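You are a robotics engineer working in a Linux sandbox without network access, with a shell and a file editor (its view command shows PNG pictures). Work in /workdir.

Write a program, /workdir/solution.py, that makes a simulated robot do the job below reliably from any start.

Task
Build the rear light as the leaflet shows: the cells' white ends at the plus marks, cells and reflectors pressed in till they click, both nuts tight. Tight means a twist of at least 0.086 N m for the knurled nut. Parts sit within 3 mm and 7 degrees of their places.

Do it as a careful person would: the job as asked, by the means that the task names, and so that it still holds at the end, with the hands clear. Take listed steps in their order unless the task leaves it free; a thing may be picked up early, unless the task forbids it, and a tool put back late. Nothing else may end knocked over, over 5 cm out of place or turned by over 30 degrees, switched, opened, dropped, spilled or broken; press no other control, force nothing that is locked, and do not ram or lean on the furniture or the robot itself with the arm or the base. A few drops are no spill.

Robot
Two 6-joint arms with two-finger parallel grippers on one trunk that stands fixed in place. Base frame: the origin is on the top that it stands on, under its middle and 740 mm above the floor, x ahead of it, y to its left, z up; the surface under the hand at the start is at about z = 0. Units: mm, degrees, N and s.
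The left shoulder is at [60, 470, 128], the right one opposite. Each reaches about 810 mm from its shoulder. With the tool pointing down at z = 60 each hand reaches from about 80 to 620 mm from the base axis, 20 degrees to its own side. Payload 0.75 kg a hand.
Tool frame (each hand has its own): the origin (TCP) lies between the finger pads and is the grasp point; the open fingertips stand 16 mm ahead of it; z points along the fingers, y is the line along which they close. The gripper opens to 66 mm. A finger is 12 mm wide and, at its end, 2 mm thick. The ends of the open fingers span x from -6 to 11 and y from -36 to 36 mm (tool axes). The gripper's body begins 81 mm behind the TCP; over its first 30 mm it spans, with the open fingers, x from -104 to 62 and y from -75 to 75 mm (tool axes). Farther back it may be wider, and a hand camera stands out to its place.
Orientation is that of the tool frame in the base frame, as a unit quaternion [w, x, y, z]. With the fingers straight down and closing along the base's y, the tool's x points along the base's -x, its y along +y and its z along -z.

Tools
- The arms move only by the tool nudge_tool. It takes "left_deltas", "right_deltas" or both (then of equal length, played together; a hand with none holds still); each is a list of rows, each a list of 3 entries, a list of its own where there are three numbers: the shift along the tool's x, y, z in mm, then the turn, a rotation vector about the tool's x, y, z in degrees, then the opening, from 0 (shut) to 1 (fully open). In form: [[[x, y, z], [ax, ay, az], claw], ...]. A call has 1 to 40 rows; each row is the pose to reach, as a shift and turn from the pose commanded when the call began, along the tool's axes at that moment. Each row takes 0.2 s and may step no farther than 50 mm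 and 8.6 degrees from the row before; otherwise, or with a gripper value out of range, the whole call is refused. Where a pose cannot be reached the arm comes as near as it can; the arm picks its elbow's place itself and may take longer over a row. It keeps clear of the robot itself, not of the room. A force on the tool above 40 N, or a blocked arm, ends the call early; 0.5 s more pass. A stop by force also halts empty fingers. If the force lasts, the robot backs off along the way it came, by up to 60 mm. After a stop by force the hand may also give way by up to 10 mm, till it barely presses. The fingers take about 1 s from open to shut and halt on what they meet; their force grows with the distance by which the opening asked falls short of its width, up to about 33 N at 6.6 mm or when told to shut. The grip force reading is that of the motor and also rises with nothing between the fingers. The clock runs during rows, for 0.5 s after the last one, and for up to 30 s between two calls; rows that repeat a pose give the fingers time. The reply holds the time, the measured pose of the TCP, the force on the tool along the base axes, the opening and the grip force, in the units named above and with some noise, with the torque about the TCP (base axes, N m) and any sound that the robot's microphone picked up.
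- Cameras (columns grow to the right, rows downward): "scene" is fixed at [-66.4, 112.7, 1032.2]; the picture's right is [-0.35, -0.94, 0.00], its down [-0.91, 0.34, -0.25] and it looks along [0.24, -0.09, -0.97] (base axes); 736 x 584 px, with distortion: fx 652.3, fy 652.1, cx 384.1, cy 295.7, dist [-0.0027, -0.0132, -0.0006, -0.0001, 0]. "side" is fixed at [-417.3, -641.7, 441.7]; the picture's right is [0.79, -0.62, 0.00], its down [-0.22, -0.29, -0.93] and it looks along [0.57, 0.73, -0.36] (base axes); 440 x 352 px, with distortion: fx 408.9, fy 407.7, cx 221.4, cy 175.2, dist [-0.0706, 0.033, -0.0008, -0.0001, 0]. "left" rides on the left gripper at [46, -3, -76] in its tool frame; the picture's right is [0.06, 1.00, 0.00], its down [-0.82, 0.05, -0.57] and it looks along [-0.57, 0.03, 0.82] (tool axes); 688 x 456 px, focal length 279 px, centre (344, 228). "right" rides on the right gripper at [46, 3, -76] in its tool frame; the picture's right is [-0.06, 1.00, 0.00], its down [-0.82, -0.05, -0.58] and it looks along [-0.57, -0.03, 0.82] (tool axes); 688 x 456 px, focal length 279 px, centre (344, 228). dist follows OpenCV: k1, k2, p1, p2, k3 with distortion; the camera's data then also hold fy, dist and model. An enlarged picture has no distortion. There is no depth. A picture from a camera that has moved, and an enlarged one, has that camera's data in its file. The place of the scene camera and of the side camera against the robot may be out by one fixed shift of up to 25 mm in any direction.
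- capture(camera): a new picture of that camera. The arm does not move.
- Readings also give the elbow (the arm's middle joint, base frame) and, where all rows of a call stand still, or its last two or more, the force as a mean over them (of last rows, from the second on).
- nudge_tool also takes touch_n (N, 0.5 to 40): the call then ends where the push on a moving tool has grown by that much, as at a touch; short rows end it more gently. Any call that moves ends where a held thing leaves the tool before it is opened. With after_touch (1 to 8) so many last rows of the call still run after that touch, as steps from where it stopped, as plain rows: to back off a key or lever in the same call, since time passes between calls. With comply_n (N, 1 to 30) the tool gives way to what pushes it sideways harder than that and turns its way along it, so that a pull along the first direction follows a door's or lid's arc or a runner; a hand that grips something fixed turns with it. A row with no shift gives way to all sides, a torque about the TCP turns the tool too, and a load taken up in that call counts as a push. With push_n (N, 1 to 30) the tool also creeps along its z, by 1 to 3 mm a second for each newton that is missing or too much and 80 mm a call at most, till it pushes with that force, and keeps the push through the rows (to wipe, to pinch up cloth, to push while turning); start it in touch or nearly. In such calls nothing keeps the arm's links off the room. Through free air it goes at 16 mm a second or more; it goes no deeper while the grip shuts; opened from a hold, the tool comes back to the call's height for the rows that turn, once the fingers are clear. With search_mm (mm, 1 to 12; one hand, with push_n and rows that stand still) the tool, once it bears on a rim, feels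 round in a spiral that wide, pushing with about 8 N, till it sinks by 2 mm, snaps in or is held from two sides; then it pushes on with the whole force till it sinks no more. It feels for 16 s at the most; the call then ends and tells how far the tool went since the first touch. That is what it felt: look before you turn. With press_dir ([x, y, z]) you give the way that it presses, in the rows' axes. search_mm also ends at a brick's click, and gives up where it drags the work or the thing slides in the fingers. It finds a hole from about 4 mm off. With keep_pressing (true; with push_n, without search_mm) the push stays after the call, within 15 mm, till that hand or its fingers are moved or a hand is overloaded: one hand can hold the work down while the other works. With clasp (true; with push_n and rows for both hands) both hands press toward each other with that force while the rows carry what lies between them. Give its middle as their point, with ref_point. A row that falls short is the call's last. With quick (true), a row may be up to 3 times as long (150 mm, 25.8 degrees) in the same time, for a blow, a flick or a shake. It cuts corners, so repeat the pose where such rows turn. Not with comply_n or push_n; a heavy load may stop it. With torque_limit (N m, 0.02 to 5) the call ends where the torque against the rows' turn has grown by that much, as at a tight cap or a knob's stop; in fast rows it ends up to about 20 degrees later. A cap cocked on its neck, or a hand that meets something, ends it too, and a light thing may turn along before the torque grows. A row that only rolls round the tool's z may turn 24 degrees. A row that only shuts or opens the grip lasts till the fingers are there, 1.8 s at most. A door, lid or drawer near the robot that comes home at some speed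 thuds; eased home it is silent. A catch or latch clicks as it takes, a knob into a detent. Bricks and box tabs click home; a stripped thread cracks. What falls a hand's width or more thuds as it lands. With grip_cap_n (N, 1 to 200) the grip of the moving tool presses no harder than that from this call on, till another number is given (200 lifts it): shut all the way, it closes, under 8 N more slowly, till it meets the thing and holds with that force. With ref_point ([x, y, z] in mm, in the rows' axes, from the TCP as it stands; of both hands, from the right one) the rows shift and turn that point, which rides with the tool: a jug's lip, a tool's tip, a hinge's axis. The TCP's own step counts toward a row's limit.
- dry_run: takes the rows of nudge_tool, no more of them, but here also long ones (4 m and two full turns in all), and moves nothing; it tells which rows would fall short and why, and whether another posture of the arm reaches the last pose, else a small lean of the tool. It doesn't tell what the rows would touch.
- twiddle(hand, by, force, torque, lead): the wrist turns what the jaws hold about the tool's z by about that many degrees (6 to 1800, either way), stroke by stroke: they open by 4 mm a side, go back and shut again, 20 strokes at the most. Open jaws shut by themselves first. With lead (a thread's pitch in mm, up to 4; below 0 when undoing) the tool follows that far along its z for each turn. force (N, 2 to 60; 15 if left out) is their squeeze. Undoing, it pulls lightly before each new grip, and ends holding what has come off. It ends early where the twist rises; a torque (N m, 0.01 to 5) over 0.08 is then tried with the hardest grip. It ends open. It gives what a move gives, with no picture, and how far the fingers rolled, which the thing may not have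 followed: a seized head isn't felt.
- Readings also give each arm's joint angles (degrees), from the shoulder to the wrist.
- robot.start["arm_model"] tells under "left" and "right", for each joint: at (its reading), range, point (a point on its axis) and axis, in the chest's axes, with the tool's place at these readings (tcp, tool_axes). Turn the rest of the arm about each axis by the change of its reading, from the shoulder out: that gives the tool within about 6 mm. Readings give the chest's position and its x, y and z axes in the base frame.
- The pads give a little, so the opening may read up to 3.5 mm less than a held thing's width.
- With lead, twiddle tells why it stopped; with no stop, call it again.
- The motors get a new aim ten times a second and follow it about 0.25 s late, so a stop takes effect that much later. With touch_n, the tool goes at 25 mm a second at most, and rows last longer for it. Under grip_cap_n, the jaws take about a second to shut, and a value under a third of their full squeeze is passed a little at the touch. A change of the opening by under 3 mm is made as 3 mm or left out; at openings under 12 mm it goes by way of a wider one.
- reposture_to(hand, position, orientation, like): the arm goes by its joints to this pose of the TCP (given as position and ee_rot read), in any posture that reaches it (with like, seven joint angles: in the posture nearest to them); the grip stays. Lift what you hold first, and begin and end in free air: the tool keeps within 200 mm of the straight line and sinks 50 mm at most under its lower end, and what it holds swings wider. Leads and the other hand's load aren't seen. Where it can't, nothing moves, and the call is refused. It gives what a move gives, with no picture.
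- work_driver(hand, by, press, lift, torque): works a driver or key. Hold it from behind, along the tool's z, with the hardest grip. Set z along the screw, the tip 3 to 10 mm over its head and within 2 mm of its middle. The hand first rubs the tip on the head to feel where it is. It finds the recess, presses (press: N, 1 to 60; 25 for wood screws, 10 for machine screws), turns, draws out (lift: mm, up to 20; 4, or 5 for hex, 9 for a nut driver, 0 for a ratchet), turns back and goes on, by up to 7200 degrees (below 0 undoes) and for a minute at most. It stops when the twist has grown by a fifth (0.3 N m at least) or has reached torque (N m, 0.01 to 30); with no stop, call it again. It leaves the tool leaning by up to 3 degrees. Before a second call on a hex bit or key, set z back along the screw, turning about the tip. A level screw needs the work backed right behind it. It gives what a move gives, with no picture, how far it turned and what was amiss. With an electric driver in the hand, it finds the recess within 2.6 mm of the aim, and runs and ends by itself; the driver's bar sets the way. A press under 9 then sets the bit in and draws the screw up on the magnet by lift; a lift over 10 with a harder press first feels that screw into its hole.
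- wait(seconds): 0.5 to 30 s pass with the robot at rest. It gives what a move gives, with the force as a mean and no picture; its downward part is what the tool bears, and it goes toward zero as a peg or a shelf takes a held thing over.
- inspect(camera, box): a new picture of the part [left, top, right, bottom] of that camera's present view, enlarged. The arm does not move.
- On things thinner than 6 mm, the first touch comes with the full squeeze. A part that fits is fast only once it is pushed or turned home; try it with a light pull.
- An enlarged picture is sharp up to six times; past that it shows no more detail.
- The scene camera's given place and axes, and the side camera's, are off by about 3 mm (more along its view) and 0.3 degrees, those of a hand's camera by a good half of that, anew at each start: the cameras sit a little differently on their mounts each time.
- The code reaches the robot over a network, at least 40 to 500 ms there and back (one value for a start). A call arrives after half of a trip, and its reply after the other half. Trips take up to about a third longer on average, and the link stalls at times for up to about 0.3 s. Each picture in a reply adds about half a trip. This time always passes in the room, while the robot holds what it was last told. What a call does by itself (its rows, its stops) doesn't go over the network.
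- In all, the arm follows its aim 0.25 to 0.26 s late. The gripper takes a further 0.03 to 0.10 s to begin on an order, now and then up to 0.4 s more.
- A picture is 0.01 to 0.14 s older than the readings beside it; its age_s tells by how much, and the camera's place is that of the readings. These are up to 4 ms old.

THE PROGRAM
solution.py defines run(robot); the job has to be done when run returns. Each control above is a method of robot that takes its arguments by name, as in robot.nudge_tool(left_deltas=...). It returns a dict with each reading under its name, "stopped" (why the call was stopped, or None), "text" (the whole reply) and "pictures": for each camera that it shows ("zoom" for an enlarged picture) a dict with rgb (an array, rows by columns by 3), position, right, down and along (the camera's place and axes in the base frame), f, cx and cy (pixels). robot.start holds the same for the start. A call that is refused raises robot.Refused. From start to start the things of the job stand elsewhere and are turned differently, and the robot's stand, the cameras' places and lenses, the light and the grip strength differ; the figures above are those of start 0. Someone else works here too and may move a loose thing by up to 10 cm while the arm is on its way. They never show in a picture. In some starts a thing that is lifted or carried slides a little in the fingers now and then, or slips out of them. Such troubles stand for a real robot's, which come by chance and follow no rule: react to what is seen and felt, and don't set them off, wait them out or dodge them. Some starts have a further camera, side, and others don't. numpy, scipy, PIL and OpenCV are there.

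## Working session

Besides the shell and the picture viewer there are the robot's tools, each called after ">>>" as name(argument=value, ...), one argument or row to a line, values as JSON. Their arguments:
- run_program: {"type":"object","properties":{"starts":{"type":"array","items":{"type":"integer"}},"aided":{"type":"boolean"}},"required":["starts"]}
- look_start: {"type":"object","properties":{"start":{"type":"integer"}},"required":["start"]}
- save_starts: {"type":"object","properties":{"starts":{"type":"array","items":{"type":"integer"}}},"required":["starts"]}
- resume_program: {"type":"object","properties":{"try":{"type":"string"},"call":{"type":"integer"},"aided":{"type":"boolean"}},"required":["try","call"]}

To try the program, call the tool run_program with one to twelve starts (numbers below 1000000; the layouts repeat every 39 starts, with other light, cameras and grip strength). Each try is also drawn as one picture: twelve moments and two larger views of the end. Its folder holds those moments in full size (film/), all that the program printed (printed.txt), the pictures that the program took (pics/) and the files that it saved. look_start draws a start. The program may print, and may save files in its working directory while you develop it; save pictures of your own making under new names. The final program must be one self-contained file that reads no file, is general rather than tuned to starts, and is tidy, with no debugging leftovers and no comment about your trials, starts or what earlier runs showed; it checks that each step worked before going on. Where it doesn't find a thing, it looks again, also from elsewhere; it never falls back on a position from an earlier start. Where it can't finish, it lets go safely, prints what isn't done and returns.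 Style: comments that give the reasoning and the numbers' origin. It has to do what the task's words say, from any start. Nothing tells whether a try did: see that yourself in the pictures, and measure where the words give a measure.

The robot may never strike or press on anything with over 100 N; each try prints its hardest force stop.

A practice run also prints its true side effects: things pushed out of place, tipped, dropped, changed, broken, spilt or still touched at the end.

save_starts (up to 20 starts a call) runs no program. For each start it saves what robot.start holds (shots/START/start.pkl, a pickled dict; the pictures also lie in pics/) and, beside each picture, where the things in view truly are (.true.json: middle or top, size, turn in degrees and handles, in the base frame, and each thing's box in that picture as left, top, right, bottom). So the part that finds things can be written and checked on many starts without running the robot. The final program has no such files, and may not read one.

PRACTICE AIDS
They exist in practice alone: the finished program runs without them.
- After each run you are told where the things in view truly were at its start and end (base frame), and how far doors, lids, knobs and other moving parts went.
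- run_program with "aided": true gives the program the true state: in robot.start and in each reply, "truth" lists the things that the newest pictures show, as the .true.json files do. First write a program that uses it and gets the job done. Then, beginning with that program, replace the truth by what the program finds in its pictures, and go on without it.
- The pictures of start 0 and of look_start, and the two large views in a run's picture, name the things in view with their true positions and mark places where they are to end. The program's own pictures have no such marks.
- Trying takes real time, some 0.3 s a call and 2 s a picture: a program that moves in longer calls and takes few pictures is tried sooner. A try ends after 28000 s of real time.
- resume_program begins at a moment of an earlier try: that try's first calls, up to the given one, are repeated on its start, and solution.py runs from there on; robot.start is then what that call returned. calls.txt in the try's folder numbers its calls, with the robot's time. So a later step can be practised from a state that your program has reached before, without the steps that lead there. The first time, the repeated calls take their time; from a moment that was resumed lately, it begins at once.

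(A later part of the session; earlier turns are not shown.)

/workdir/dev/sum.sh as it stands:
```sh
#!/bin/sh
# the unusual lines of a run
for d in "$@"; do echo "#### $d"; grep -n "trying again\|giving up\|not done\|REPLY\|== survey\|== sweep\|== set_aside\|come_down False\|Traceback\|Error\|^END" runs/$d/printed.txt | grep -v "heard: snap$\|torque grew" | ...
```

>>> run_program(
  starts=[42,40,49,51,53,54,56,59],
  aided=true,
)

```text
start 42: the program ran to its end; ended at 1062 s after 641 calls; force stops 0; side effects: none; picture: runs/039_start42/film.png
truly, at the start (base frame, mm): diode board middle [346.0, 37.0, 7.0], turned -55.0 degrees; mirror cup middle [240.0, 216.0, 5.0], turned -175.0 degrees; light cover middle [384.0, -92.0, 11.0], turned -137.0 degrees; battery cell middle [298.0, 227.0, 13.0], turned -37.0 degrees; prism reflector middle [366.0, -208.0, 5.0], turned 69.0 degrees; knurled nut middle [71.0, -153.0, 6.0], turned -61.0 degrees; battery cell middle [386.0, 124.0, 7.0], turned -172.0 degrees; prism reflector middle [281.0, -327.0, 5.0], turned -87.0 degrees; knurled nut middle [81.0, -208.0, 6.0], turned -122.0 degrees; rear light leaflet middle [606.0, -26.0, 133.0], turned -90.0 degrees
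truly, at the end (base frame, mm): diode board middle [260.0, 10.0, 37.0], turned -90.0 degrees; mirror cup middle [260.0, 9.0, 44.0], turned -175.0 degrees; light cover middle [260.0, 11.0, 49.0], turned -90.0 degrees; battery cell middle [260.0, 48.0, 39.0], turned -90.0 degrees; prism reflector middle [260.0, 43.0, 62.0], turned 90.0 degrees; knurled nut middle [260.0, -51.0, 63.0], turned -58.0 degrees; battery cell middle [260.0, -28.0, 39.0], turned -90.0 degrees; prism reflector middle [260.0, -22.0, 62.0], turned -90.0 degrees; knurled nut middle [260.0, 71.0, 63.0], turned -61.0 degrees
 4 miss [0.21 0.06 0.09]
      lower d 6.0 push 0: tips [ 107.45 -215.51    7.24] tilt [-0.05 -0.03] yaw 68.5 F [0.4 1.4 3.5] open 54.0
      lower d 3.0 push 0: tips [ 107.6  -215.42    3.66] tilt [-0.16 -0.03] yaw 68.6 F [1.2 1.2 4.3] open 54.0
   [92] check_hand reflector share 1.00 n 60 strain 0.7 moved [ 0.06 -0.36 -0.97  1.07  0.06 -0.09]
   held right [ 2.63  0.11 19.16] lean 1 open 42.9
== put_in right reflector[256.  46.] | call 587 t 991.1 real 811
   [93] check_hand reflector share 0.93 n 56 strain 0.3 moved [ 0.1   0.01 -0.06  0.07  0.13  0.06]
   [94] sight_holder holder share 1.00 n 27 strain 0.2 moved [-0.06 -0.06  0.03  0.   -0.01  0.  ]
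   come_down True calls 15 miss [0.57 0.25 0.11]
   [95] check_hand reflector share 0.95 n 57 strain 0.2 moved [-0.   -0.   -0.05  0.11 -0.17 -0.06]
   [96] check_cover cover share 0.91 n 72 strain 0.9 moved [-0.31 -0.2   0.28 -0.02  0.05 -0.06]
      lower d 4.9 push 0: part [ 0.35 34.01 57.73] tilt [-0.2  -0.04] yaw -180.0 F [1.2 4.7 8.2] open 42.9
      lower d 0.0 push 3: part [ 0.36 33.92 57.55] tilt [-0.21 -0.06] yaw -179.9 F [1.  3.1 8.3] open 42.9
      lower d 0.0 push 6: part [ 0.14 33.58 57.65] tilt [-0.2  -0.05] yaw -179.9 F [ -3.6 -11.7   7.9] open 42.9
== make_fast reflector[256.  46.] | call 615 t 1024.0 real 845
== inspect_seat reflector[256.  46.] | call 615 t 1024.0 real 845
   [97] sight_holder holder share 1.00 n 53 strain 0.4 moved [ 0.03 -0.1   0.15  0.   -0.    0.01]
   [98] check_place reflector share 0.94 n 83 strain 0.6 moved [ 0.12 -0.24  0.65  0.14 -0.05 -0.08]
   seat [   0.01   33.97   56.87    0.03   -0.   -179.79] offset [0.13 0.44 0.18] ([260.0, 43.0, 63.0], 90.0, 0)
== press_home reflector[256.  46.] | call 620 t 1027.1 real 848
   come_down True calls 7 miss [0.31 0.19 0.15]
      lower d 6.0 push 0: tips [ 0.92 37.62 67.35] tilt [-0.02 -0.22] yaw 69.3 F [0.  0.  7.1] open 0.0
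      lower d 6.0 push 0: tips [ 1.06 37.71 67.26] tilt [-0.13 -0.5 ] yaw 69.2 F [ 5.  10.6 14.6] open 0.0
      lower d 0.0 push 3: tips [ 0.96 37.47 67.34] tilt [-0.21 -0.14] yaw 69.3 F [ -4.3 -13.3   4.5] open 0.0
      lower d 0.0 push 6: tips [ 0.96 37.46 67.25] tilt [-0.17 -0.02] yaw 69.3 F [ -5.2 -13.4   8.6] open 0.0
      lower d 0.0 push 9: tips [ 1.01 37.55 67.13] tilt [-0.38  0.  ] yaw 69.3 F [ -3.7 -10.5  11.9] open 0.0
   t 1048.3 call 636 REPLY heard: snap
      lower d 0.0 push 12: tips [ 0.76 37.34 66.05] tilt [-0.29 -0.01] yaw 69.3 F [ 3.3  9.5 21.5] open 0.0
END calls 641 real 874

start 40: the program ran to its end; ended at 1232 s after 715 calls; force stops 0; side effects: none; picture: runs/039_start40/film.png
truly, at the start (base frame, mm): diode board middle [103.0, 253.0, 7.0], turned 53.0 degrees; mirror cup middle [328.0, 351.0, 5.0], turned 179.0 degrees; light cover middle [293.0, -103.0, 11.0], turned -103.0 degrees; battery cell middle [369.0, 57.0, 7.0], turned -38.0 degrees; prism reflector middle [52.0, -264.0, 5.0], turned -22.0 degrees; knurled nut middle [69.0, -170.0, 6.0], turned 59.0 degrees; battery cell middle [101.0, 127.0, 7.0], turned 98.0 degrees; prism reflector middle [162.0, -319.0, 5.0], turned -176.0 degrees; knurled nut middle [126.0, -125.0, 6.0], turned -46.0 degrees; rear light leaflet middle [527.0, -7.0, 133.0], turned -90.0 degrees
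truly, at the end (base frame, mm): diode board middle [209.0, 9.0, 37.0], turned -90.0 degrees; mirror cup middle [209.0, 9.0, 44.0], turned 178.0 degrees; light cover middle [209.0, 11.0, 49.0], turned -90.0 degrees; battery cell middle [211.0, -28.0, 39.0], turned -90.0 degrees; prism reflector middle [209.0, 43.0, 62.0], turned 90.0 degrees; knurled nut middle [210.0, 71.0, 63.0], turned -108.0 degrees; battery cell middle [209.0, 48.0, 39.0], turned -90.0 degrees; prism reflector middle [209.0, -22.0, 62.0], turned -90.0 degrees; knurled nut middle [210.0, -51.0, 63.0], turned -22.0 degrees; rusty sprocket middle [300.0, 920.0, 6.0], turned -80.0 degrees; scrap tray middle [165.0, 900.0, 15.0], turned -90.0 degrees; carrier clip box middle [610.0, 500.0, 55.0], turned -88.0 degrees
 [0.2 2.1 5. ] open 53.9
      lower d 3.6 push 0: tips [-156.44 -274.82    4.27] tilt [-0.31 -0.22] yaw -22.8 F [-0.5  1.3  6.3] open 53.9
   [93] check_hand reflector share 1.00 n 59 strain 1.0 moved [ 0.09  0.12 -0.86  1.81  0.59  0.25]
   held right [ 2.75  0.11 18.69] lean 0 open 42.9
== put_in right reflector[214.  51.] | call 671 t 1161.8 real 951
   [94] check_hand reflector share 0.97 n 58 strain 2.3 moved [-0.05 -2.19  2.68  0.93 -0.19 -0.06]
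   [95] sight_holder holder share 1.00 n 26 strain 0.5 moved [ 0.17  0.08 -0.1   0.    0.01  0.01]
   come_down True calls 10 miss [ 0.24 -0.49  0.18]
   [96] check_hand reflector share 0.92 n 55 strain 0.3 moved [ 0.05  0.01  0.15 -0.29 -0.22 -0.06]
   [97] check_cover cover share 0.95 n 70 strain 0.8 moved [ 0.23 -0.42 -0.16 -0.01  0.01  0.01]
      lower d 4.4 push 0: part [-0.56 34.42 57.86] tilt [-0.07 -0.46] yaw 179.9 F [ 1.4  8.9 12.6] open 41.8
      lower d 0.0 push 3: part [-0.55 34.34 57.86] tilt [-0.08 -0.5 ] yaw 179.9 F [-1.6 -6.3  8.3] open 41.8
      lower d 0.0 push 6: part [-0.66 34.3  57.85] tilt [-0.07 -0.45] yaw 179.9 F [-2.9 -9.   9. ] open 41.8
== make_fast reflector[213.  51.] | call 694 t 1196.2 real 985
== inspect_seat reflector[213.  51.] | call 694 t 1196.2 real 985
   [98] sight_holder holder share 0.96 n 50 strain 0.4 moved [-0.14  0.04 -0.06  0.   -0.02  0.  ]
   [99] check_place reflector share 0.98 n 86 strain 1.6 moved [-0.72  0.92 -1.01  1.11 -0.47  0.17]
   seat [ -0.5   33.53  58.08  -0.11   1.11 179.65] offset [0.46 1.36 1.25] ([210.0, 43.0, 63.0], 90.0, 0)
== press_home reflector[213.  51.] | call 698 t 1198.3 real 988
   come_down True calls 2 miss [ 0.22 -0.09  0.4 ]
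      lower d 6.0 push 0: tips [ 0.39 36.74 67.19] tilt [-0.39  0.06] yaw 73.6 F [2.6 4.9 7.8] open 0.0
      lower d 6.0 push 0: tips [ 0.44 36.93 67.16] tilt [-0.46 -0.21] yaw 73.6 F [ 2.3  8.7 16. ] open 0.0
      lower d 0.0 push 3: tips [ 0.2  36.63 67.19] tilt [-0.32 -0.15] yaw 73.5 F [-1.9 -9.7  5.8] open 0.0
      lower d 0.0 push 6: tips [ 0.04 36.39 67.14] tilt [-0.19 -0.05] yaw 73.5 F [ 0.3  1.8 13. ] open 0.0
      lower d 0.0 push 9: tips [ 0.04 36.34 67.12] tilt [-0.26  0.15] yaw 73.6 F [ -2.3 -10.9  12.7] open 0.0
      lower d 0.0 push 12: tips [-0.05 36.33 67.03] tilt [-0.25  0.17] yaw 73.6 F [-1.5 -7.5 17. ] open 0.0
   t 1216.0 call 710 REPLY heard: snap
      lower d 0.0 push 15: tips [-0.14 36.81 66.13] tilt [-0.26  0.13] yaw 73.6 F [ -2.2 -11.5  16.8] open 0.0
END calls 715 real 1013

start 49: the program ran to its end; ended at 1334 s after 759 calls; force stops 0; side effects: none; picture: runs/039_start49/film.png
truly, at the start (base frame, mm): diode board middle [129.0, 127.0, 7.0], turned 61.0 degrees; mirror cup middle [162.0, 14.0, 5.0], turned -103.0 degrees; light cover middle [391.0, -287.0, 11.0], turned 175.0 degrees; battery cell middle [538.0, 184.0, 7.0], turned 119.0 degrees; prism reflector middle [24.0, -132.0, 5.0], turned -94.0 degrees; knurled nut middle [396.0, -122.0, 6.0], turned 126.0 degrees; battery cell middle [277.0, 248.0, 7.0], turned -134.0 degrees; prism reflector middle [103.0, -220.0, 5.0], turned -10.0 degrees; knurled nut middle [308.0, -168.0, 6.0], turned -132.0 degrees; rear light leaflet middle [629.0, -78.0, 133.0], turned -89.0 degrees
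truly, at the end (base frame, mm): diode board middle [310.0, 9.0, 37.0], turned -89.0 degrees; mirror cup middle [310.0, 9.0, 44.0], turned -118.0 degrees; light cover middle [310.0, 9.0, 49.0], turned -90.0 degrees; battery cell middle [310.0, -28.0, 39.0], turned -90.0 degrees; prism reflector middle [310.0, 42.0, 62.0], turned -90.0 degrees; knurled nut middle [310.0, 71.0, 63.0], turned 173.0 degrees; battery cell middle [311.0, 48.0, 39.0], turned -90.0 degrees; prism reflector middle [310.0, -23.0, 62.0], turned 90.0 degrees; knurled nut middle [310.0, -51.0, 63.0], turned -129.0 degrees
35
   [96] check_hand reflector share 0.88 n 52 strain 0.4 moved [-0.08 -0.03 -0.06  0.21 -0.36 -0.18]
   [97] sight_holder holder share 1.00 n 23 strain 0.3 moved [ 0.07  0.08 -0.09  0.    0.    0.01]
   come_down False calls 22 miss [0.95 3.75 0.55]
   [98] check_hand reflector share 0.95 n 56 strain 0.1 moved [-0.04  0.02 -0.04  0.04 -0.11 -0.06]
   [99] check_cover cover share 0.92 n 78 strain 0.4 moved [ 0.12 -0.15 -0.05 -0.02 -0.02  0.01]
   come_down True calls 6 miss [0.4  0.03 0.19]
   [100] check_hand reflector share 0.95 n 56 strain 0.1 moved [ 0.    0.02 -0.12  0.13 -0.1  -0.02]
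   [101] check_cover cover share 0.94 n 77 strain 0.4 moved [ 0.13 -0.14 -0.18 -0.02 -0.   -0.  ]
      lower d 5.4 push 0: part [ 0.56 32.58 57.8 ] tilt [-0.04 -0.02] yaw -0.3 F [ 5.   7.3 11.6] open 42.8
      lower d 2.5 push 0: part [ 0.58 32.63 57.8 ] tilt [-0.05 -0.05] yaw -0.3 F [ 4.79  7.06 11.06] open 42.8
      lower d 0.0 push 3: part [-0.03 31.74 57.85] tilt [0.04 0.18] yaw 0.0 F [ -6.7 -11.4   3.6] open 42.8
      lower d 0.0 push 6: part [-0.04 31.83 57.8 ] tilt [-0.16  0.37] yaw -0.0 F [ -6.5 -10.1   8.3] open 42.8
== make_fast reflector[309.  46.] | call 736 t 1282.6 real 995
== inspect_seat reflector[309.  46.] | call 736 t 1282.6 real 995
   [102] sight_holder holder share 0.91 n 51 strain 0.3 moved [-0.02 -0.03 -0.1   0.01 -0.02  0.02]
   [103] check_place reflector share 0.94 n 83 strain 0.2 moved [-0.01 -0.03  0.04 -0.01  0.13 -0.4 ]
   seat [ 0.1  32.21 57.54  0.07 -0.04  0.19] offset [0.01 0.76 0.42] ([310.0, 42.0, 63.0], -90.0, 0)
== press_home reflector[309.  46.] | call 741 t 1286.0 real 998
   come_down True calls 3 miss [0.62 0.4  0.17]
      lower d 6.0 push 0: tips [ 1.45 29.11 67.61] tilt [-0.02  0.22] yaw -59.5 F [ 2.3 -3.9  9.6] open 0.0
      lower d 6.0 push 0: tips [ 1.75 29.05 67.41] tilt [-0.12  0.38] yaw -59.6 F [ 0.3 -0.2 14. ] open 0.0
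      lower d 0.0 push 3: tips [ 1.45 29.3  67.53] tilt [-0.04  0.26] yaw -59.6 F [-4.6  8.5  5.7] open 0.0
      lower d 0.0 push 6: tips [ 1.28 29.46 67.44] tilt [-0.03  0.08] yaw -59.4 F [-0.9  2.8 11.6] open 0.0
      lower d 0.0 push 9: tips [ 1.27 29.47 67.35] tilt [-0.03  0.07] yaw -59.5 F [-0.6  1.8 15. ] open 0.0
      lower d 0.0 push 12: tips [ 1.18 29.48 67.24] tilt [ 0.02 -0.01] yaw -59.4 F [-4.1  8.2 15.2] open 0.0
   t 1320.3 call 755 REPLY heard: snap
      lower d 0.0 push 15: tips [ 1.47 29.56 66.43] tilt [ 0.03 -0.04] yaw -59.4 F [-2.5  3.8 18.7] open 0.0
END calls 759 real 1030

start 51: the program ran to its end; ended at 1114 s after 683 calls; force stops 0; side effects: none; picture: runs/039_start51/film.png
truly, at the start (base frame, mm): diode board middle [259.0, -195.0, 7.0], turned 114.0 degrees; mirror cup middle [177.0, 207.0, 5.0], turned -32.0 degrees; light cover middle [194.0, -330.0, 11.0], turned 122.0 degrees; battery cell middle [387.0, 94.0, 7.0], turned -94.0 degrees; prism reflector middle [331.0, -208.0, 5.0], turned -60.0 degrees; knurled nut middle [374.0, -59.0, 6.0], turned -133.0 degrees; battery cell middle [438.0, -74.0, 7.0], turned -52.0 degrees; prism reflector middle [380.0, -294.0, 5.0], turned -160.0 degrees; knurled nut middle [414.0, -199.0, 6.0], turned -86.0 degrees; carrier clip box middle [710.0, 450.0, 55.0], turned -88.0 degrees; lens wipe box middle [710.0, 325.0, 38.0], turned -94.0 degrees
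truly, at the end (base frame, mm): diode board middle [310.0, -39.0, 37.0], turned -91.0 degrees; mirror cup middle [310.0, -40.0, 44.0], turned 133.0 degrees; light cover middle [310.0, -40.0, 49.0], turned -90.0 degrees; battery cell middle [310.0, -2.0, 39.0], turned 90.0 degrees; prism reflector middle [310.0, -8.0, 62.0], turned -90.0 degrees; knurled nut middle [310.0, 21.0, 63.0], turned -115.0 degrees; battery cell middle [309.0, -78.0, 39.0], turned -90.0 degrees; prism reflector middle [310.0, -73.0, 62.0], turned -90.0 degrees; knurled nut middle [310.0, -101.0, 63.0], turned -83.0 degrees; scrap tray middle [265.0, 850.0, 15.0], turned -90.0 degrees; rusty sprocket middle [400.0, 870.0, 6.0], turned -80.0 degrees
e calls 3 miss [ 0.06 -0.12  0.23]
      lower d 6.0 push 0: tips [  19.44 -164.99    7.88] tilt [-0.25 -0.05] yaw 119.4 F [1.2 0.2 4.6] open 53.6
      lower d 3.7 push 0: tips [  19.55 -165.22    4.2 ] tilt [-0.23 -0.02] yaw 119.4 F [0.  0.9 4.6] open 53.6
   [94] check_hand reflector share 0.98 n 59 strain 1.0 moved [ 0.06 -0.33  0.1   1.41  0.64  0.44]
   held right [ 3.53  0.07 19.87] lean 0 open 42.5
== put_in right reflector[310. -11.] | call 640 t 1056.5 real 886
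   [95] check_hand reflector share 0.98 n 59 strain 0.7 moved [-0.18  0.04  0.14 -0.63 -0.61 -0.18]
   [96] sight_holder holder share 0.96 n 26 strain 0.5 moved [-0.15  0.15 -0.06 -0.01 -0.01 -0.01]
   come_down True calls 4 miss [ 0.45 -0.33  0.2 ]
   [97] check_hand reflector share 0.98 n 59 strain 0.6 moved [-0.01  0.01 -0.26  0.48 -0.58 -0.18]
   [98] check_cover cover share 0.93 n 71 strain 0.6 moved [ 0.34  0.05  0.1  -0.01  0.01 -0.02]
      lower d 4.8 push 0: part [-0.04 33.1  57.8 ] tilt [-0.22  0.53] yaw -0.3 F [ 4.5  8.9 11.8] open 42.5
      lower d 0.0 push 3: part [-0.03 33.11 57.8 ] tilt [-0.25  0.47] yaw -0.3 F [-1.6 -3.8  7. ] open 42.5
      lower d 0.0 push 6: part [-0.13 33.02 57.8 ] tilt [-0.24  0.49] yaw -0.4 F [-1.8 -3.7 10.1] open 42.5
== make_fast reflector[310. -11.] | call 657 t 1075.0 real 907
== inspect_seat reflector[310. -11.] | call 657 t 1075.0 real 907
   [99] sight_holder holder share 0.98 n 51 strain 0.7 moved [-0.25 -0.17  0.03  0.02 -0.03  0.  ]
   [100] check_place reflector share 0.97 n 85 strain 0.7 moved [-0.28  0.25 -0.32  0.47 -0.63 -0.18]
   seat [-0.05 32.71 57.79 -0.36  0.47 -0.39] offset [0.27 1.11 0.81] ([310.0, -8.0, 63.0], -90.0, 0)
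== press_home reflector[310. -11.] | call 661 t 1077.1 real 909
   come_down True calls 9 miss [ 1.15 -2.08  0.32]
      lower d 6.0 push 0: tips [ 0.86 36.36 67.8 ] tilt [-0.21 -0.16] yaw 61.5 F [ 3.5  6.8 10.5] open 0.0
      lower d 0.0 push 3: tips [ 0.77 36.37 67.8 ] tilt [-0.23 -0.21] yaw 61.7 F [ 2.7  2.7 10.2] open 0.0
      lower d 0.0 push 6: tips [ 0.53 36.   67.82] tilt [-0.14 -0.03] yaw 61.7 F [ 1.   3.4 12.4] open 0.0
      lower d 0.0 push 9: tips [ 0.49 35.92 67.73] tilt [-0.05 -0.05] yaw 61.7 F [-1.1 -2.3 13.9] open 0.0
      lower d 0.0 push 12: tips [ 0.39 35.92 67.54] tilt [-0.04 -0.03] yaw 61.7 F [-4.2 -6.2 14.9] open 0.0
   t 1099.7 call 679 REPLY heard: snap
      lower d 0.0 push 15: tips [ 0.58 36.   66.73] tilt [-0.05 -0.04] yaw 61.7 F [-3.7 -7.6 17. ] open 0.0
END calls 683 real 935

start 53: the program ran to its end; ended at 1836 s after 1010 calls; force stops 0; side effects: none; picture: runs/039_start53/film.png
truly, at the start (base frame, mm): diode board middle [378.0, 171.0, 7.0], turned -45.0 degrees; mirror cup middle [288.0, 374.0, 5.0], turned 105.0 degrees; light cover middle [345.0, -262.0, 11.0], turned -102.0 degrees; battery cell middle [172.0, 250.0, 7.0], turned -148.0 degrees; prism reflector middle [3.0, -200.0, 5.0], turned -58.0 degrees; knurled nut middle [257.0, -161.0, 6.0], turned -5.0 degrees; battery cell middle [365.0, 86.0, 7.0], turned 117.0 degrees; prism reflector middle [175.0, -308.0, 5.0], turned -52.0 degrees; knurled nut middle [224.0, -109.0, 6.0], turned -92.0 degrees; rear light leaflet middle [557.0, 24.0, 133.0], turned -94.0 degrees
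truly, at the end (base frame, mm): diode board middle [260.0, 10.0, 37.0], turned -90.0 degrees; mirror cup middle [260.0, 10.0, 44.0], turned 104.0 degrees; light cover middle [261.0, 11.0, 49.0], turned -90.0 degrees; battery cell middle [260.0, 48.0, 39.0], turned -90.0 degrees; prism reflector middle [3.0, -200.0, 5.0], turned -58.0 degrees; knurled nut middle [260.0, -51.0, 63.0], turned 10.0 degrees; battery cell middle [260.0, -28.0, 39.0], turned -90.0 degrees; prism reflector middle [261.0, -22.0, 62.0], turned 90.0 degrees; knurled nut middle [260.0, 71.0, 63.0], turned -87.0 degrees; scrap tray middle [215.0, 900.0, 15.0], turned -90.0 degrees; rusty sprocket middle [350.0, 920.0, 6.0], turned -80.0 degrees; carrier clip box middle [660.0, 500.0, 55.0], turned -88.0 degrees
] tilt [0.79 1.57] yaw -90.5 F [ 0.2 -2.5  4.6] open 53.6
the fingers did not shut on the reflector; trying again
== recover  | call 960 t 1747.2 real 1288
== step  | call 963 t 1751.8 real 1291
== survey  | call 963 t 1751.8 real 1291
    [('holder', [252.0, 9.0, 0.0], 1.0), ('leaflet', [453.0, 29.0, 0.0], 0.83), ('tray', [312.0, 229.0, 0.0], 0.77), ('diode bo', [252.0, 9.0, 30.0], 0.82), ('mirror c', [252.0, 9.0, 39.0], 0.88), ('cell', [253.0, -29.0, 39.0], 0.89), ('cell', [253.0, 48.0, 39.0], 0.81), ('cover', [253.0, 10.0, 38.0], 0.82), ('knurled ', [252.0, -51.0, 58.0], 0.9), ('knurled ', [252.0, 70.0, 58.0], 0.89), ('reflecto', [253.0, -21.0, 57.0], 0.72), ('reflecto', [258.0, 11.0, 61.0], 0.62)]
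== take reflector[258.  11.] | call 975 t 1761.2 real 1304
   [110] measure reflector share 0.51 n 51 strain 0.2 moved [-0.02 -0.43 -0.29 -0.28 -0.13 -0.05]
   [111] measure reflector share 0.61 n 54 strain 0.2 moved [0.07 0.28 0.45 0.16 0.03 0.04]
   come_down True calls 2 miss [0.22 0.14 0.21]
      lower d 6.0 push 0: tips [ 5.81  1.17 68.8 ] tilt [1.21 1.26] yaw -90.2 F [ 0.8 -2.3  3. ] open 54.0
      lower d 3.6 push 0: tips [ 6.15  0.84 64.7 ] tilt [1.22 1.39] yaw -90.2 F [ 0.9 -1.8  5.5] open 54.0
the fingers did not shut on the reflector; trying again
== recover  | call 984 t 1786.3 real 1316
== step  | call 987 t 1790.9 real 1319
== survey  | call 987 t 1790.9 real 1319
    [('holder', [252.0, 9.0, 0.0], 1.0), ('leaflet', [453.0, 29.0, 0.0], 0.83), ('tray', [91.0, -335.0, 0.0], 0.69), ('diode bo', [252.0, 9.0, 30.0], 0.82), ('mirror c', [252.0, 9.0, 39.0], 0.88), ('cell', [253.0, -29.0, 39.0], 0.89), ('cell', [253.0, 48.0, 39.0], 0.81), ('cover', [253.0, 10.0, 38.0], 0.82), ('knurled ', [252.0, -51.0, 58.0], 0.9), ('knurled ', [252.0, 70.0, 58.0], 0.89), ('reflecto', [253.0, -21.0, 57.0], 0.72), ('reflecto', [258.0, 12.0, 61.0], 0.62)]
== take reflector[258.  12.] | call 999 t 1800.4 real 1334
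   [112] measure reflector share 0.50 n 50 strain 0.2 moved [-0.22 -0.32 -0.14 -0.21 -0.21 -0.11]
   [113] measure reflector share 0.60 n 53 strain 0.2 moved [0.04 0.31 0.29 0.1  0.02 0.1 ]
   come_down True calls 2 miss [0.81 0.64 0.22]
      lower d 6.0 push 0: tips [ 6.47  0.04 69.79] tilt [1.2  1.72] yaw -90.3 F [ 1.3 -2.5  4.9] open 53.6
      lower d 4.7 push 0: tips [ 6.64 -0.04 64.3 ] tilt [1.19 1.71] yaw -90.4 F [ 1.2 -2.4  4.6] open 53.6
giving up: the fingers did not shut on the reflector
not done: reflector (1 of 2 fitted)
END calls 1010 real 1352

start 54: the program ran to its end; ended at 1277 s after 875 calls; force stops 0; side effects: none; picture: runs/039_start54/film.png
truly, at the start (base frame, mm): diode board middle [-1.0, 208.0, 7.0], turned -160.0 degrees; mirror cup middle [222.0, 213.0, 5.0], turned 5.0 degrees; light cover middle [300.0, 25.0, 11.0], turned 77.0 degrees; battery cell middle [331.0, 267.0, 7.0], turned 89.0 degrees; prism reflector middle [208.0, -163.0, 5.0], turned 171.0 degrees; knurled nut middle [88.0, -78.0, 6.0], turned -56.0 degrees; battery cell middle [118.0, 210.0, 7.0], turned -23.0 degrees; prism reflector middle [105.0, -168.0, 5.0], turned -72.0 degrees; knurled nut middle [134.0, -56.0, 6.0], turned 104.0 degrees; rear light leaflet middle [491.0, 78.0, 133.0], turned -96.0 degrees; lens wipe box middle [560.0, 425.0, 38.0], turned -94.0 degrees; carrier clip box middle [560.0, 550.0, 55.0], turned -88.0 degrees
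truly, at the end (base frame, mm): diode board middle [160.0, 60.0, 37.0], turned -90.0 degrees; mirror cup middle [160.0, 60.0, 44.0], turned -55.0 degrees; light cover middle [160.0, 60.0, 49.0], turned 90.0 degrees; battery cell middle [160.0, 22.0, 39.0], turned -90.0 degrees; prism reflector middle [160.0, 27.0, 62.0], turned 90.0 degrees; knurled nut middle [160.0, 121.0, 63.0], turned -53.0 degrees; prism reflector middle [160.0, 92.0, 62.0], turned -90.0 degrees; knurled nut middle [160.0, -1.0, 63.0], turned 160.0 degrees; carrier clip box middle [560.0, 550.0, 55.0], turned -88.0 degrees; lens wipe box middle [560.0, 425.0, 38.0], turned -94.0 degrees; rusty sprocket middle [250.0, 970.0, 6.0], turned -80.0 degrees; scrap tray middle [115.0, 950.0, 15.0], turned -90.0 degrees
 [-0.5  0.3  4.9] open 54.0
      lower d 4.7 push 0: tips [ -55.8  -224.55    5.32] tilt [ 2.47 -7.82] yaw 107.8 F [0.2 1.4 5.9] open 54.0
   [95] check_hand reflector share 1.00 n 61 strain 0.8 moved [ 0.13 -0.14 -0.45  0.97  0.72  0.  ]
   held right [ 3.33  0.15 20.37] lean 8 open 42.9
== put_in right reflector[156.  92.] | call 824 t 1180.5 real 989
   [96] check_hand reflector share 0.97 n 57 strain 0.9 moved [-0.17 -0.42  0.22  0.97 -0.81 -0.27]
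   [97] sight_holder holder share 1.00 n 22 strain 0.4 moved [ 0.11  0.09 -0.11  0.    0.01  0.01]
   come_down True calls 17 miss [ 0.15 -1.9   0.14]
   [98] check_hand reflector share 0.93 n 56 strain 0.3 moved [-0.1   0.01  0.29 -0.5  -0.11 -0.11]
   [99] check_cover cover share 0.92 n 72 strain 0.5 moved [ 0.15 -0.2  -0.19 -0.02  0.02 -0.02]
      lower d 3.2 push 0: part [ 0.49 33.31 58.48] tilt [-0.22 -0.54] yaw -0.0 F [ 0.7  1.9 12.6] open 42.3
      lower d 0.0 push 3: part [ 0.49 33.31 58.48] tilt [-0.22 -0.54] yaw -0.0 F [-2.2 -7.8  7.5] open 42.3
      lower d 0.0 push 6: part [ 0.5  33.24 58.54] tilt [-0.26 -0.31] yaw 0.0 F [ -2.  -11.7   8.9] open 42.3
== make_fast reflector[156.  92.] | call 854 t 1229.2 real 1043
== inspect_seat reflector[156.  92.] | call 854 t 1229.2 real 1043
   [100] sight_holder holder share 0.91 n 43 strain 0.2 moved [ 0.03  0.06 -0.04 -0.   -0.    0.01]
   [101] check_place reflector share 0.97 n 85 strain 0.8 moved [-0.41  0.29  0.48 -0.2   0.41 -0.53]
   seat [ 0.53 32.56 57.74 -0.07 -0.06  0.62] offset [0.33 0.75 0.68] ([161.0, 92.0, 63.0], -89.0, 0)
== press_home reflector[156.  92.] | call 858 t 1231.3 real 1046
   come_down True calls 2 miss [0.91 0.1  0.38]
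      lower d 6.0 push 0: tips [ 1.9  28.74 67.91] tilt [-0.04  0.39] yaw -75.6 F [ 1.  -0.2 11.6] open 0.0
      lower d 6.0 push 0: tips [ 2.   28.65 67.82] tilt [-0.05  0.4 ] yaw -75.8 F [ 0.7  0.9 18.6] open 0.0
      lower d 0.0 push 3: tips [ 1.9  28.86 67.91] tilt [-0.29  0.31] yaw -75.8 F [-1.5  6.3  7.8] open 0.0
      lower d 0.0 push 6: tips [ 1.79 29.19 67.82] tilt [-0.26  0.21] yaw -75.8 F [-1.   5.6  9.6] open 0.0
      lower d 0.0 push 9: tips [ 1.6  29.33 67.83] tilt [-0.34  0.12] yaw -75.7 F [-0.7  2.3 16. ] open 0.0
      lower d 0.0 push 12: tips [ 1.64 29.33 67.74] tilt [-0.16  0.16] yaw -75.7 F [ 0.6 -3.2 20.4] open 0.0
   t 1263.1 call 871 REPLY heard: snap
      lower d 0.0 push 15: tips [ 1.74 29.15 66.76] tilt [-0.16  0.12] yaw -75.7 F [ 1.1 -2.1 19. ] open 0.0
END calls 875 real 1076

start 56: the program ran to its end; ended at 1664 s after 715 calls; force stops 0; side effects: none; picture: runs/039_start56/film.png
truly, at the start (base frame, mm): diode board middle [209.0, 232.0, 7.0], turned -129.0 degrees; mirror cup middle [102.0, 178.0, 5.0], turned 112.0 degrees; light cover middle [356.0, 0.0, 11.0], turned 100.0 degrees; battery cell middle [311.0, 241.0, 11.0], turned 129.0 degrees; prism reflector middle [43.0, -226.0, 5.0], turned 99.0 degrees; knurled nut middle [102.0, -192.0, 6.0], turned 15.0 degrees; battery cell middle [226.0, 114.0, 7.0], turned -173.0 degrees; prism reflector middle [217.0, -487.0, 5.0], turned 3.0 degrees; knurled nut middle [200.0, -223.0, 6.0], turned -90.0 degrees; rear light leaflet middle [592.0, 49.0, 133.0], turned -89.0 degrees; lens wipe box middle [660.0, 325.0, 38.0], turned -94.0 degrees
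truly, at the end (base frame, mm): diode board middle [260.0, -40.0, 37.0], turned -90.0 degrees; mirror cup middle [102.0, 178.0, 5.0], turned 112.0 degrees; light cover middle [356.0, 0.0, 11.0], turned 100.0 degrees; battery cell middle [311.0, 241.0, 11.0], turned 129.0 degrees; prism reflector middle [43.0, -226.0, 5.0], turned 99.0 degrees; knurled nut middle [102.0, -192.0, 6.0], turned 15.0 degrees; battery cell middle [226.0, 114.0, 7.0], turned -173.0 degrees; prism reflector middle [217.0, -487.0, 5.0], turned 3.0 degrees; knurled nut middle [200.0, -223.0, 6.0], turned -90.0 degrees; scrap tray middle [215.0, 850.0, 15.0], turned -90.0 degrees; rusty sprocket middle [350.0, 870.0, 6.0], turned -80.0 degrees; new sprocket middle [240.0, 1010.0, 6.0], turned -65.0 degrees
.8 moved [-0.3  -0.01 -0.1  -0.03 -0.06 -0.07]
no mirror cup is to be seen; trying again
== recover  | call 314 t 686.2 real 545
== step  | call 317 t 691.0 real 547
== sweep mirror cup | call 317 t 691.0 real 547
   [29] sight_holder holder share 0.93 n 368 strain 0.7 moved [ 0.2   0.06  0.15  0.03  0.05 -0.  ]
   [30] sight_holder holder share 0.90 n 357 strain 2.8 moved [-1.1  -0.77 -0.12  0.08 -0.15 -0.1 ]
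no mirror cup is to be seen; trying again
== recover  | call 381 t 848.2 real 628
== step  | call 384 t 853.0 real 630
== sweep mirror cup | call 384 t 853.0 real 630
   [31] sight_holder holder share 0.92 n 359 strain 0.6 moved [ 0.13 -0.01  0.16  0.02  0.03  0.03]
   [32] sight_holder holder share 0.90 n 360 strain 0.5 moved [-0.12  0.06  0.06 -0.02 -0.03 -0.04]
no mirror cup is to be seen; trying again
== recover  | call 448 t 1009.6 real 714
== step  | call 451 t 1014.7 real 716
== sweep mirror cup | call 451 t 1014.7 real 716
   [33] sight_holder holder share 0.94 n 364 strain 1.8 moved [ 0.18  0.7   0.36 -0.08  0.07 -0.05]
   [34] sight_holder holder share 0.91 n 366 strain 2.3 moved [ 0.24 -0.35 -0.96  0.06 -0.   -0.02]
no mirror cup is to be seen; trying again
== recover  | call 515 t 1170.8 real 807
== step  | call 518 t 1175.9 real 809
== sweep mirror cup | call 518 t 1175.9 real 809
   [35] sight_holder holder share 0.93 n 365 strain 0.7 moved [ 0.1  -0.23 -0.15  0.06  0.02  0.03]
   [36] sight_holder holder share 0.92 n 366 strain 0.7 moved [-0.12  0.07 -0.16 -0.03 -0.03 -0.05]
no mirror cup is to be seen; trying again
== recover  | call 582 t 1333.2 real 905
== step  | call 585 t 1338.2 real 907
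== sweep mirror cup | call 585 t 1338.2 real 907
   [37] sight_holder holder share 0.93 n 371 strain 0.4 moved [-0.15  0.03  0.09  0.01 -0.01  0.  ]
   [38] sight_holder holder share 0.90 n 360 strain 0.9 moved [-0.2   0.36  0.13 -0.05 -0.04 -0.03]
no mirror cup is to be seen; trying again
== recover  | call 647 t 1493.5 real 999
== step  | call 650 t 1498.5 real 1001
== sweep mirror cup | call 650 t 1498.5 real 1001
   [39] sight_holder holder share 0.93 n 365 strain 0.5 moved [ 0.05 -0.12 -0.02  0.04  0.01  0.03]
   [40] sight_holder holder share 0.90 n 361 strain 0.7 moved [-0.23  0.14  0.15 -0.04 -0.04 -0.04]
giving up: no mirror cup is to be seen
not done: mirror cup (0 of 1 fitted)
not done: cell (0 of 2 fitted)
not done: cover (0 of 1 fitted)
not done: knurled nut (0 of 2 fitted)
not done: reflector (0 of 2 fitted)
END calls 715 real 1101

start 59: the program ran to its end; ended at 1235 s after 741 calls; force stops 0; side effects: none; picture: runs/039_start59/film.png
truly, at the start (base frame, mm): diode board middle [222.0, -23.0, 7.0], turned -169.0 degrees; mirror cup middle [379.0, 68.0, 5.0], turned 122.0 degrees; light cover middle [383.0, -181.0, 11.0], turned 22.0 degrees; battery cell middle [253.0, 247.0, 7.0], turned 48.0 degrees; prism reflector middle [225.0, -188.0, 5.0], turned 101.0 degrees; knurled nut middle [83.0, 13.0, 6.0], turned 13.0 degrees; battery cell middle [434.0, 161.0, 7.0], turned -59.0 degrees; prism reflector middle [242.0, -315.0, 5.0], turned -109.0 degrees; knurled nut middle [141.0, -210.0, 6.0], turned 64.0 degrees; rear light leaflet middle [626.0, -108.0, 133.0], turned -97.0 degrees
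truly, at the end (base frame, mm): diode board middle [310.0, 10.0, 37.0], turned -90.0 degrees; mirror cup middle [311.0, 10.0, 44.0], turned 121.0 degrees; light cover middle [310.0, 10.0, 49.0], turned 90.0 degrees; battery cell middle [310.0, 48.0, 39.0], turned -90.0 degrees; prism reflector middle [310.0, -23.0, 62.0], turned 90.0 degrees; knurled nut middle [310.0, 71.0, 63.0], turned -73.0 degrees; battery cell middle [310.0, -28.0, 39.0], turned -90.0 degrees; prism reflector middle [311.0, 42.0, 62.0], turned -90.0 degrees; knurled nut middle [310.0, -51.0, 63.0], turned 39.0 degrees
 [2.  0.7 5.3] open 54.0
      lower d 3.5 push 0: tips [ -66.42 -322.69    5.13] tilt [-2.68 -7.28] yaw 71.2 F [1.1 0.4 5.1] open 54.0
   [92] check_hand reflector share 1.00 n 60 strain 0.3 moved [-0.    0.22 -0.15  1.01  0.03 -0.1 ]
   held right [ 3.98 -0.01 20.2 ] lean 8 open 43.0
== put_in right reflector[312.  42.] | call 697 t 1156.4 real 930
   [93] check_hand reflector share 0.98 n 59 strain 0.5 moved [-0.07 -0.03  0.06  0.05 -0.43 -0.16]
   [94] sight_holder holder share 1.00 n 22 strain 0.2 moved [ 0.03  0.04 -0.04  0.   -0.    0.  ]
   come_down True calls 8 miss [0.13 0.58 0.22]
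   [95] check_hand reflector share 0.97 n 58 strain 0.3 moved [-0.09  0.02  0.08 -0.14 -0.25 -0.12]
   [96] check_cover cover share 0.88 n 74 strain 0.5 moved [-0.08 -0.1  -0.19 -0.03 -0.04  0.03]
      lower d 5.5 push 0: part [ 0.7  33.23 58.09] tilt [ 0.   -0.37] yaw 179.8 F [1.6 3.9 8.6] open 43.0
      lower d 0.0 push 3: part [ 0.81 33.05 57.86] tilt [-0.33 -0.17] yaw 180.0 F [ 2.9  6.3 10. ] open 43.0
      lower d 0.0 push 6: part [ 0.62 32.61 57.84] tilt [-0.36 -0.03] yaw -180.0 F [-2.  -5.5  8.3] open 43.0
== make_fast reflector[312.  42.] | call 718 t 1185.9 real 959
== inspect_seat reflector[312.  42.] | call 718 t 1185.9 real 959
   [97] sight_holder holder share 0.90 n 45 strain 0.5 moved [-0.1   0.18 -0.02 -0.02 -0.02  0.01]
   [98] check_place reflector share 0.95 n 84 strain 0.6 moved [ 0.19  0.27  0.49 -0.1   0.25 -0.27]
   seat [   0.4    33.01   57.46    0.17   -0.16 -179.75] offset [0.54 0.71 0.38] ([310.0, 42.0, 63.0], -90.0, 0)
== press_home reflector[312.  42.] | call 722 t 1188.5 real 962
   come_down True calls 5 miss [ 0.44 -0.28  0.28]
      lower d 6.0 push 0: tips [ 2.45 28.77 67.59] tilt [-0.07  0.36] yaw -59.3 F [ 3.9 -6.4 11.6] open 0.0
      lower d 6.0 push 0: tips [ 2.66 28.75 67.6 ] tilt [-0.16  0.5 ] yaw -59.3 F [ 3.2 -3.4 16. ] open 0.0
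      lower d 0.0 push 3: tips [ 2.67 29.09 67.69] tilt [-0.2   0.38] yaw -59.2 F [-2.2  3.8  6.9] open 0.0
      lower d 0.0 push 6: tips [ 2.46 29.27 67.59] tilt [-0.07  0.4 ] yaw -59.2 F [ 1.6 -3.5 12.4] open 0.0
      lower d 0.0 push 9: tips [ 2.18 29.54 67.68] tilt [-0.12  0.1 ] yaw -59.2 F [-5.1  7.1 13.5] open 0.0
      lower d 0.0 push 12: tips [ 2.18 29.54 67.68] tilt [-0.12  0.1 ] yaw -59.3 F [ 2.9 -2.9 19.1] open 0.0
   t 1221.2 call 737 REPLY heard: snap
      lower d 0.0 push 15: tips [ 2.31 29.22 66.47] tilt [-0.16  0.17] yaw -59.2 F [ 3.3 -7.1 20.9] open 0.0
END calls 741 real 994
```

```bash
cd /workdir && dev/sum.sh 039_start42 039_start40 039_start49 039_start51 039_start54 039_start59; head -30 runs/039_start56/printed.txt | cut -c1-420; grep -n "== survey" -A1 runs/039_start53/printed.txt | cut -c1-520 | head -12; dev/sum.sh 039_start53 | head -30
```

```text
#### 039_start42
1:== survey  | call 6 t 15.3 real 10
316:END calls 641 real 874
#### 039_start40
1:== survey  | call 6 t 17.1 real 11
13:the diode board is not where it was seen; trying again
16:== survey  | call 39 t 86.4 real 118
331:END calls 715 real 1013
#### 039_start49
1:== survey  | call 6 t 16.4 real 9
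153:the fingers did not shut on the knurled nut; trying again
156:== survey  | call 330 t 552.7 real 460
309:   come_down False calls 22 miss [0.95 3.75 0.55]
334:END calls 759 real 1030
#### 039_start51
1:== survey  | call 6 t 12.1 real 8
101:the fingers did not shut on the cell; trying again
104:== survey  | call 199 t 335.7 real 323
331:END calls 683 real 935
#### 039_start54
1:== survey  | call 6 t 16.2 real 10
94:the fingers did not shut on the cell; trying again
97:== survey  | call 190 t 305.9 real 308
145:   come_down False calls 26 miss [2.1  3.17 0.33]
333:END calls 875 real 1076
#### 039_start59
1:== survey  | call 6 t 16.3 real 10
218:   come_down False calls 21 miss [0.61 2.21 0.14]
327:END calls 741 real 994
== survey  | call 6 t 15.8 real 10
    [('holder', [262.0, -46.0, 0.0], 1.0), ('leaflet', [500.0, 39.0, 0.0], 0.82), ('tray', [323.0, 173.0, 0.0], 0.84), ('cover', [359.0, -6.0, 0.0], 0.82), ('diode bo', [213.0, 226.0, 0.0], 0.82), ('reflecto', [219.0, -492.0, 0.0], 0.85), ('reflecto', [46.0, -230.0, 0.0], 0.69), ('cell', [315.0, 236.0, 7.0], 0.86), ('cell', [229.0, 109.0, 7.0], 0.8), ('knurled ', [202.0, -228.0, 0.0], 0.89), ('knurled ', [104.0, -197
== step  | call 16 t 15.8 real 66
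== take diode board[213. 226.] | call 16 t 15.8 real 66
== calibrate left | call 16 t 15.8 real 66
   [1] find_mount other share 0.99 n 115 strain 2.5 moved [-0.49  1.82  4.23 -0.07 -0.04  0.07]
   [2] sight_holder holder share 0.94 n 420 strain 0.9 moved [ 9.84  0.88  3.43 -1.25  1.91 -0.55]
   [3] sight_holder holder share 0.94 n 334 strain 0.9 moved [-0.61 -0.01  0.06  0.21  0.01  0.01]
   [4] sight_holder holder share 0.94 n 400 strain 0.9 moved [ 0.59 -0.02 -0.02  0.09  0.08  0.07]
   [5] sight_holder holder share 0.96 n 387 strain 0.6 moved [ 0.11 -0.1   0.13  0.08 -0.    0.01]
   [6] sight_holder holder share 0.95 n 323 strain 0.7 moved [-0.06  0.13  0.11 -0.11  0.04  0.01]
   [7] measure board share 0.96 n 154 strain 1.0 moved [ 0.79  1.34 -0.72  0.15 -0.1   0.16]
   [8] measure board share 0.95 n 153 strain 0.6 moved [ 0.16  0.63 -0.42  0.07 -0.05 -0.05]
   come_down True calls 2 miss [ 0.44 -0.18  0.31]
      lower d 6.0 push 0: tips [-48.27 270.56  11.63] tilt [-0.19 -0.18] yaw -39.1 F [ 0.8 -0.8  4.9] open 44.2
      lower d 6.0 push 0: tips [-48.76 270.97   5.45] tilt [-0.18 -0.23] yaw -39.0 F [ 0.5 -1.6  5.6] open 44.2
      lower d 3.9 push 0: tips [-48.72 270.86   0.71] tilt [-0.16 -0.25] yaw -39.0 F [ 0.7 -2.6  6.1] open 44.2
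   [9] check_hand board share 0.84 n 117 strain 0.3 moved [ 0.09 -0.31 -0.3   0.12  0.06 -0.05]
   held left [ 1.61  0.06 16.74] lean 1 open 33.3
== put_in left diode board[262. -46.] | call 43 t 84.4 real 116
   [10] check_hand board share 0.83 n 116 strain 0.2 moved [ 0.03  0.03 -0.11  0.07  0.15 -0.01]
   [11] sight_holder holder share 0.96 n 256 strain 0.9 moved [-0.04 -0.2   0.24 -0.07  0.01  0.04]
   come_down True calls 11 miss [0.38 0.83 0.14]
   [12] check_hand board share 0.80 n 112 strain 0.1 moved [ 0.02 -0.03 -0.02  0.18  0.08  0.03]
      lower d 6.0 push 0: part [ 0.21 -0.01 37.84] tilt [ 0.27 -0.15] yaw -0.0 F [ 1.4 -2.5  4.7] open 33.3
      lower d 6.0 push 0: part [ 0.22 -0.16 30.43] tilt [ 0.28 -0.17] yaw -0.0 F [ 1.8 -4.5  6.4] open 33.3
      lower d 1.9 push 0: part [ 0.32 -0.36 30.33] tilt [ 0.25 -0.1 ] yaw -0.1 F [  3.9 -11.6  12.8] open 33.3
      lower d 0.0 push 3: part [ 0.35 -0.33 30.25] tilt [0.2  0.03] yaw -0.1 F [ 2.7 -5.9 12. ] open 33.3
      lower d 0.0 push 6: part [ 0.46 -0.34 30.23] tilt [0.18 0.08] yaw -0.1 F [ 0.  -2.1 14.2] open 33.3
== make_fast diode board[262. -46.] | call 68 t 117.1 real 149
1:== survey  | call 6 t 16.1 real 10
2-    [('holder', [252.0, 9.0, 0.0], 1.0), ('leaflet', [453.0, 29.0, 0.0], 0.83), ('tray', [311.0, 229.0, 0.0], 0.66), ('cover', [337.0, -263.0, 0.0], 0.82), ('diode bo', [370.0, 170.0, 0.0], 0.82), ('reflecto', [167.0, -309.0, 0.0], 0.72), ('cell', [358.0, 86.0, 7.0], 0.89), ('cell', [164.0, 250.0, 7.0], 0.81), ('knurled ', [249.0, -162.0, 0.0], 0.9), ('knurled ', [216.0, -110.0, 0.0], 0.89), ('mirror c', [280.0, 373.0, 0.0], 0.88)]
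--
311:== survey  | call 700 t 1260.7 real 947
312-    [('holder', [252.0, 9.0, 0.0], 1.0), ('leaflet', [453.0, 29.0, 0.0], 0.83), ('tray', [91.0, -335.0, 0.0], 0.69), ('diode bo', [252.0, 9.0, 30.0], 0.82), ('mirror c', [252.0, 9.0, 39.0], 0.88), ('cell', [253.0, -29.0, 39.0], 0.89), ('cell', [253.0, 48.0, 39.0], 0.81), ('cover', [253.0, 10.0, 38.0], 0.82), ('knurled ', [252.0, -51.0, 58.0], 0.9), ('knurled ', [252.0, 70.0, 58.0], 0.89), ('reflecto', [253.0, -21.0, 57.0], 0.72), ('reflecto', [257.0, 14.0, 64.0], 0.64)]
--
318:== survey  | call 717 t 1289.4 real 968
319-    [('holder', [252.0, 9.0, 0.0], 1.0), ('leaflet', [453.0, 29.0, 0.0], 0.83), ('tray', [91.0, -335.0, 0.0], 0.69), ('diode bo', [252.0, 9.0, 30.0], 0.82), ('mirror c', [252.0, 9.0, 39.0], 0.88), ('cell', [253.0, -29.0, 39.0], 0.89), ('cell', [253.0, 48.0, 39.0], 0.81), ('cover', [253.0, 10.0, 38.0], 0.82), ('knurled ', [252.0, -51.0, 58.0], 0.9), ('knurled ', [252.0, 70.0, 58.0], 0.89), ('reflecto', [253.0, -21.0, 57.0], 0.72)]
--
331:== survey  | call 803 t 1496.0 real 1101
332-    [('holder', [252.0, 9.0, 0.0], 1.0), ('leaflet', [453.0, 29.0, 0.0], 0.83), ('tray', [91.0, -335.0, 0.0], 0.69), ('diode bo', [252.0, 9.0, 30.0], 0.82), ('mirror c', [252.0, 9.0, 39.0], 0.88), ('cell', [253.0, -29.0, 39.0], 0.89), ('cell', [253.0, 48.0, 39.0], 0.81), ('cover', [253.0, 10.0, 38.0], 0.82), ('knurled ', [252.0, -51.0, 58.0], 0.9), ('knurled ', [252.0, 70.0, 58.0], 0.89), ('reflecto', [253.0, -21.0, 57.0], 0.72), ('reflecto', [257.0, 14.0, 65.0], 0.62)]
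--
#### 039_start53
1:== survey  | call 6 t 16.1 real 10
299:== sweep reflector | call 621 t 1059.0 real 828
308:the fingers did not shut on the reflector; trying again
311:== survey  | call 700 t 1260.7 real 947
315:the reflector is not where it was seen; trying again
318:== survey  | call 717 t 1289.4 real 968
320:== sweep reflector | call 729 t 1297.4 real 982
328:the fingers did not shut on the reflector; trying again
331:== survey  | call 803 t 1496.0 real 1101
339:the fingers did not shut on the reflector; trying again
342:== survey  | call 827 t 1535.3 real 1132
351:the fingers did not shut on the reflector; trying again
354:== survey  | call 865 t 1593.8 real 1171
362:the fingers did not shut on the reflector; trying again
365:== survey  | call 889 t 1632.7 real 1201
373:the fingers did not shut on the reflector; trying again
376:== survey  | call 913 t 1670.6 real 1229
384:the fingers did not shut on the reflector; trying again
387:== survey  | call 939 t 1713.2 real 1261
395:the fingers did not shut on the reflector; trying again
398:== survey  | call 963 t 1751.8 real 1291
406:the fingers did not shut on the reflector; trying again
409:== survey  | call 987 t 1790.9 real 1319
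417:giving up: the fingers did not shut on the reflector
418:not done: reflector (1 of 2 fitted)
419:END calls 1010 real 1352
```

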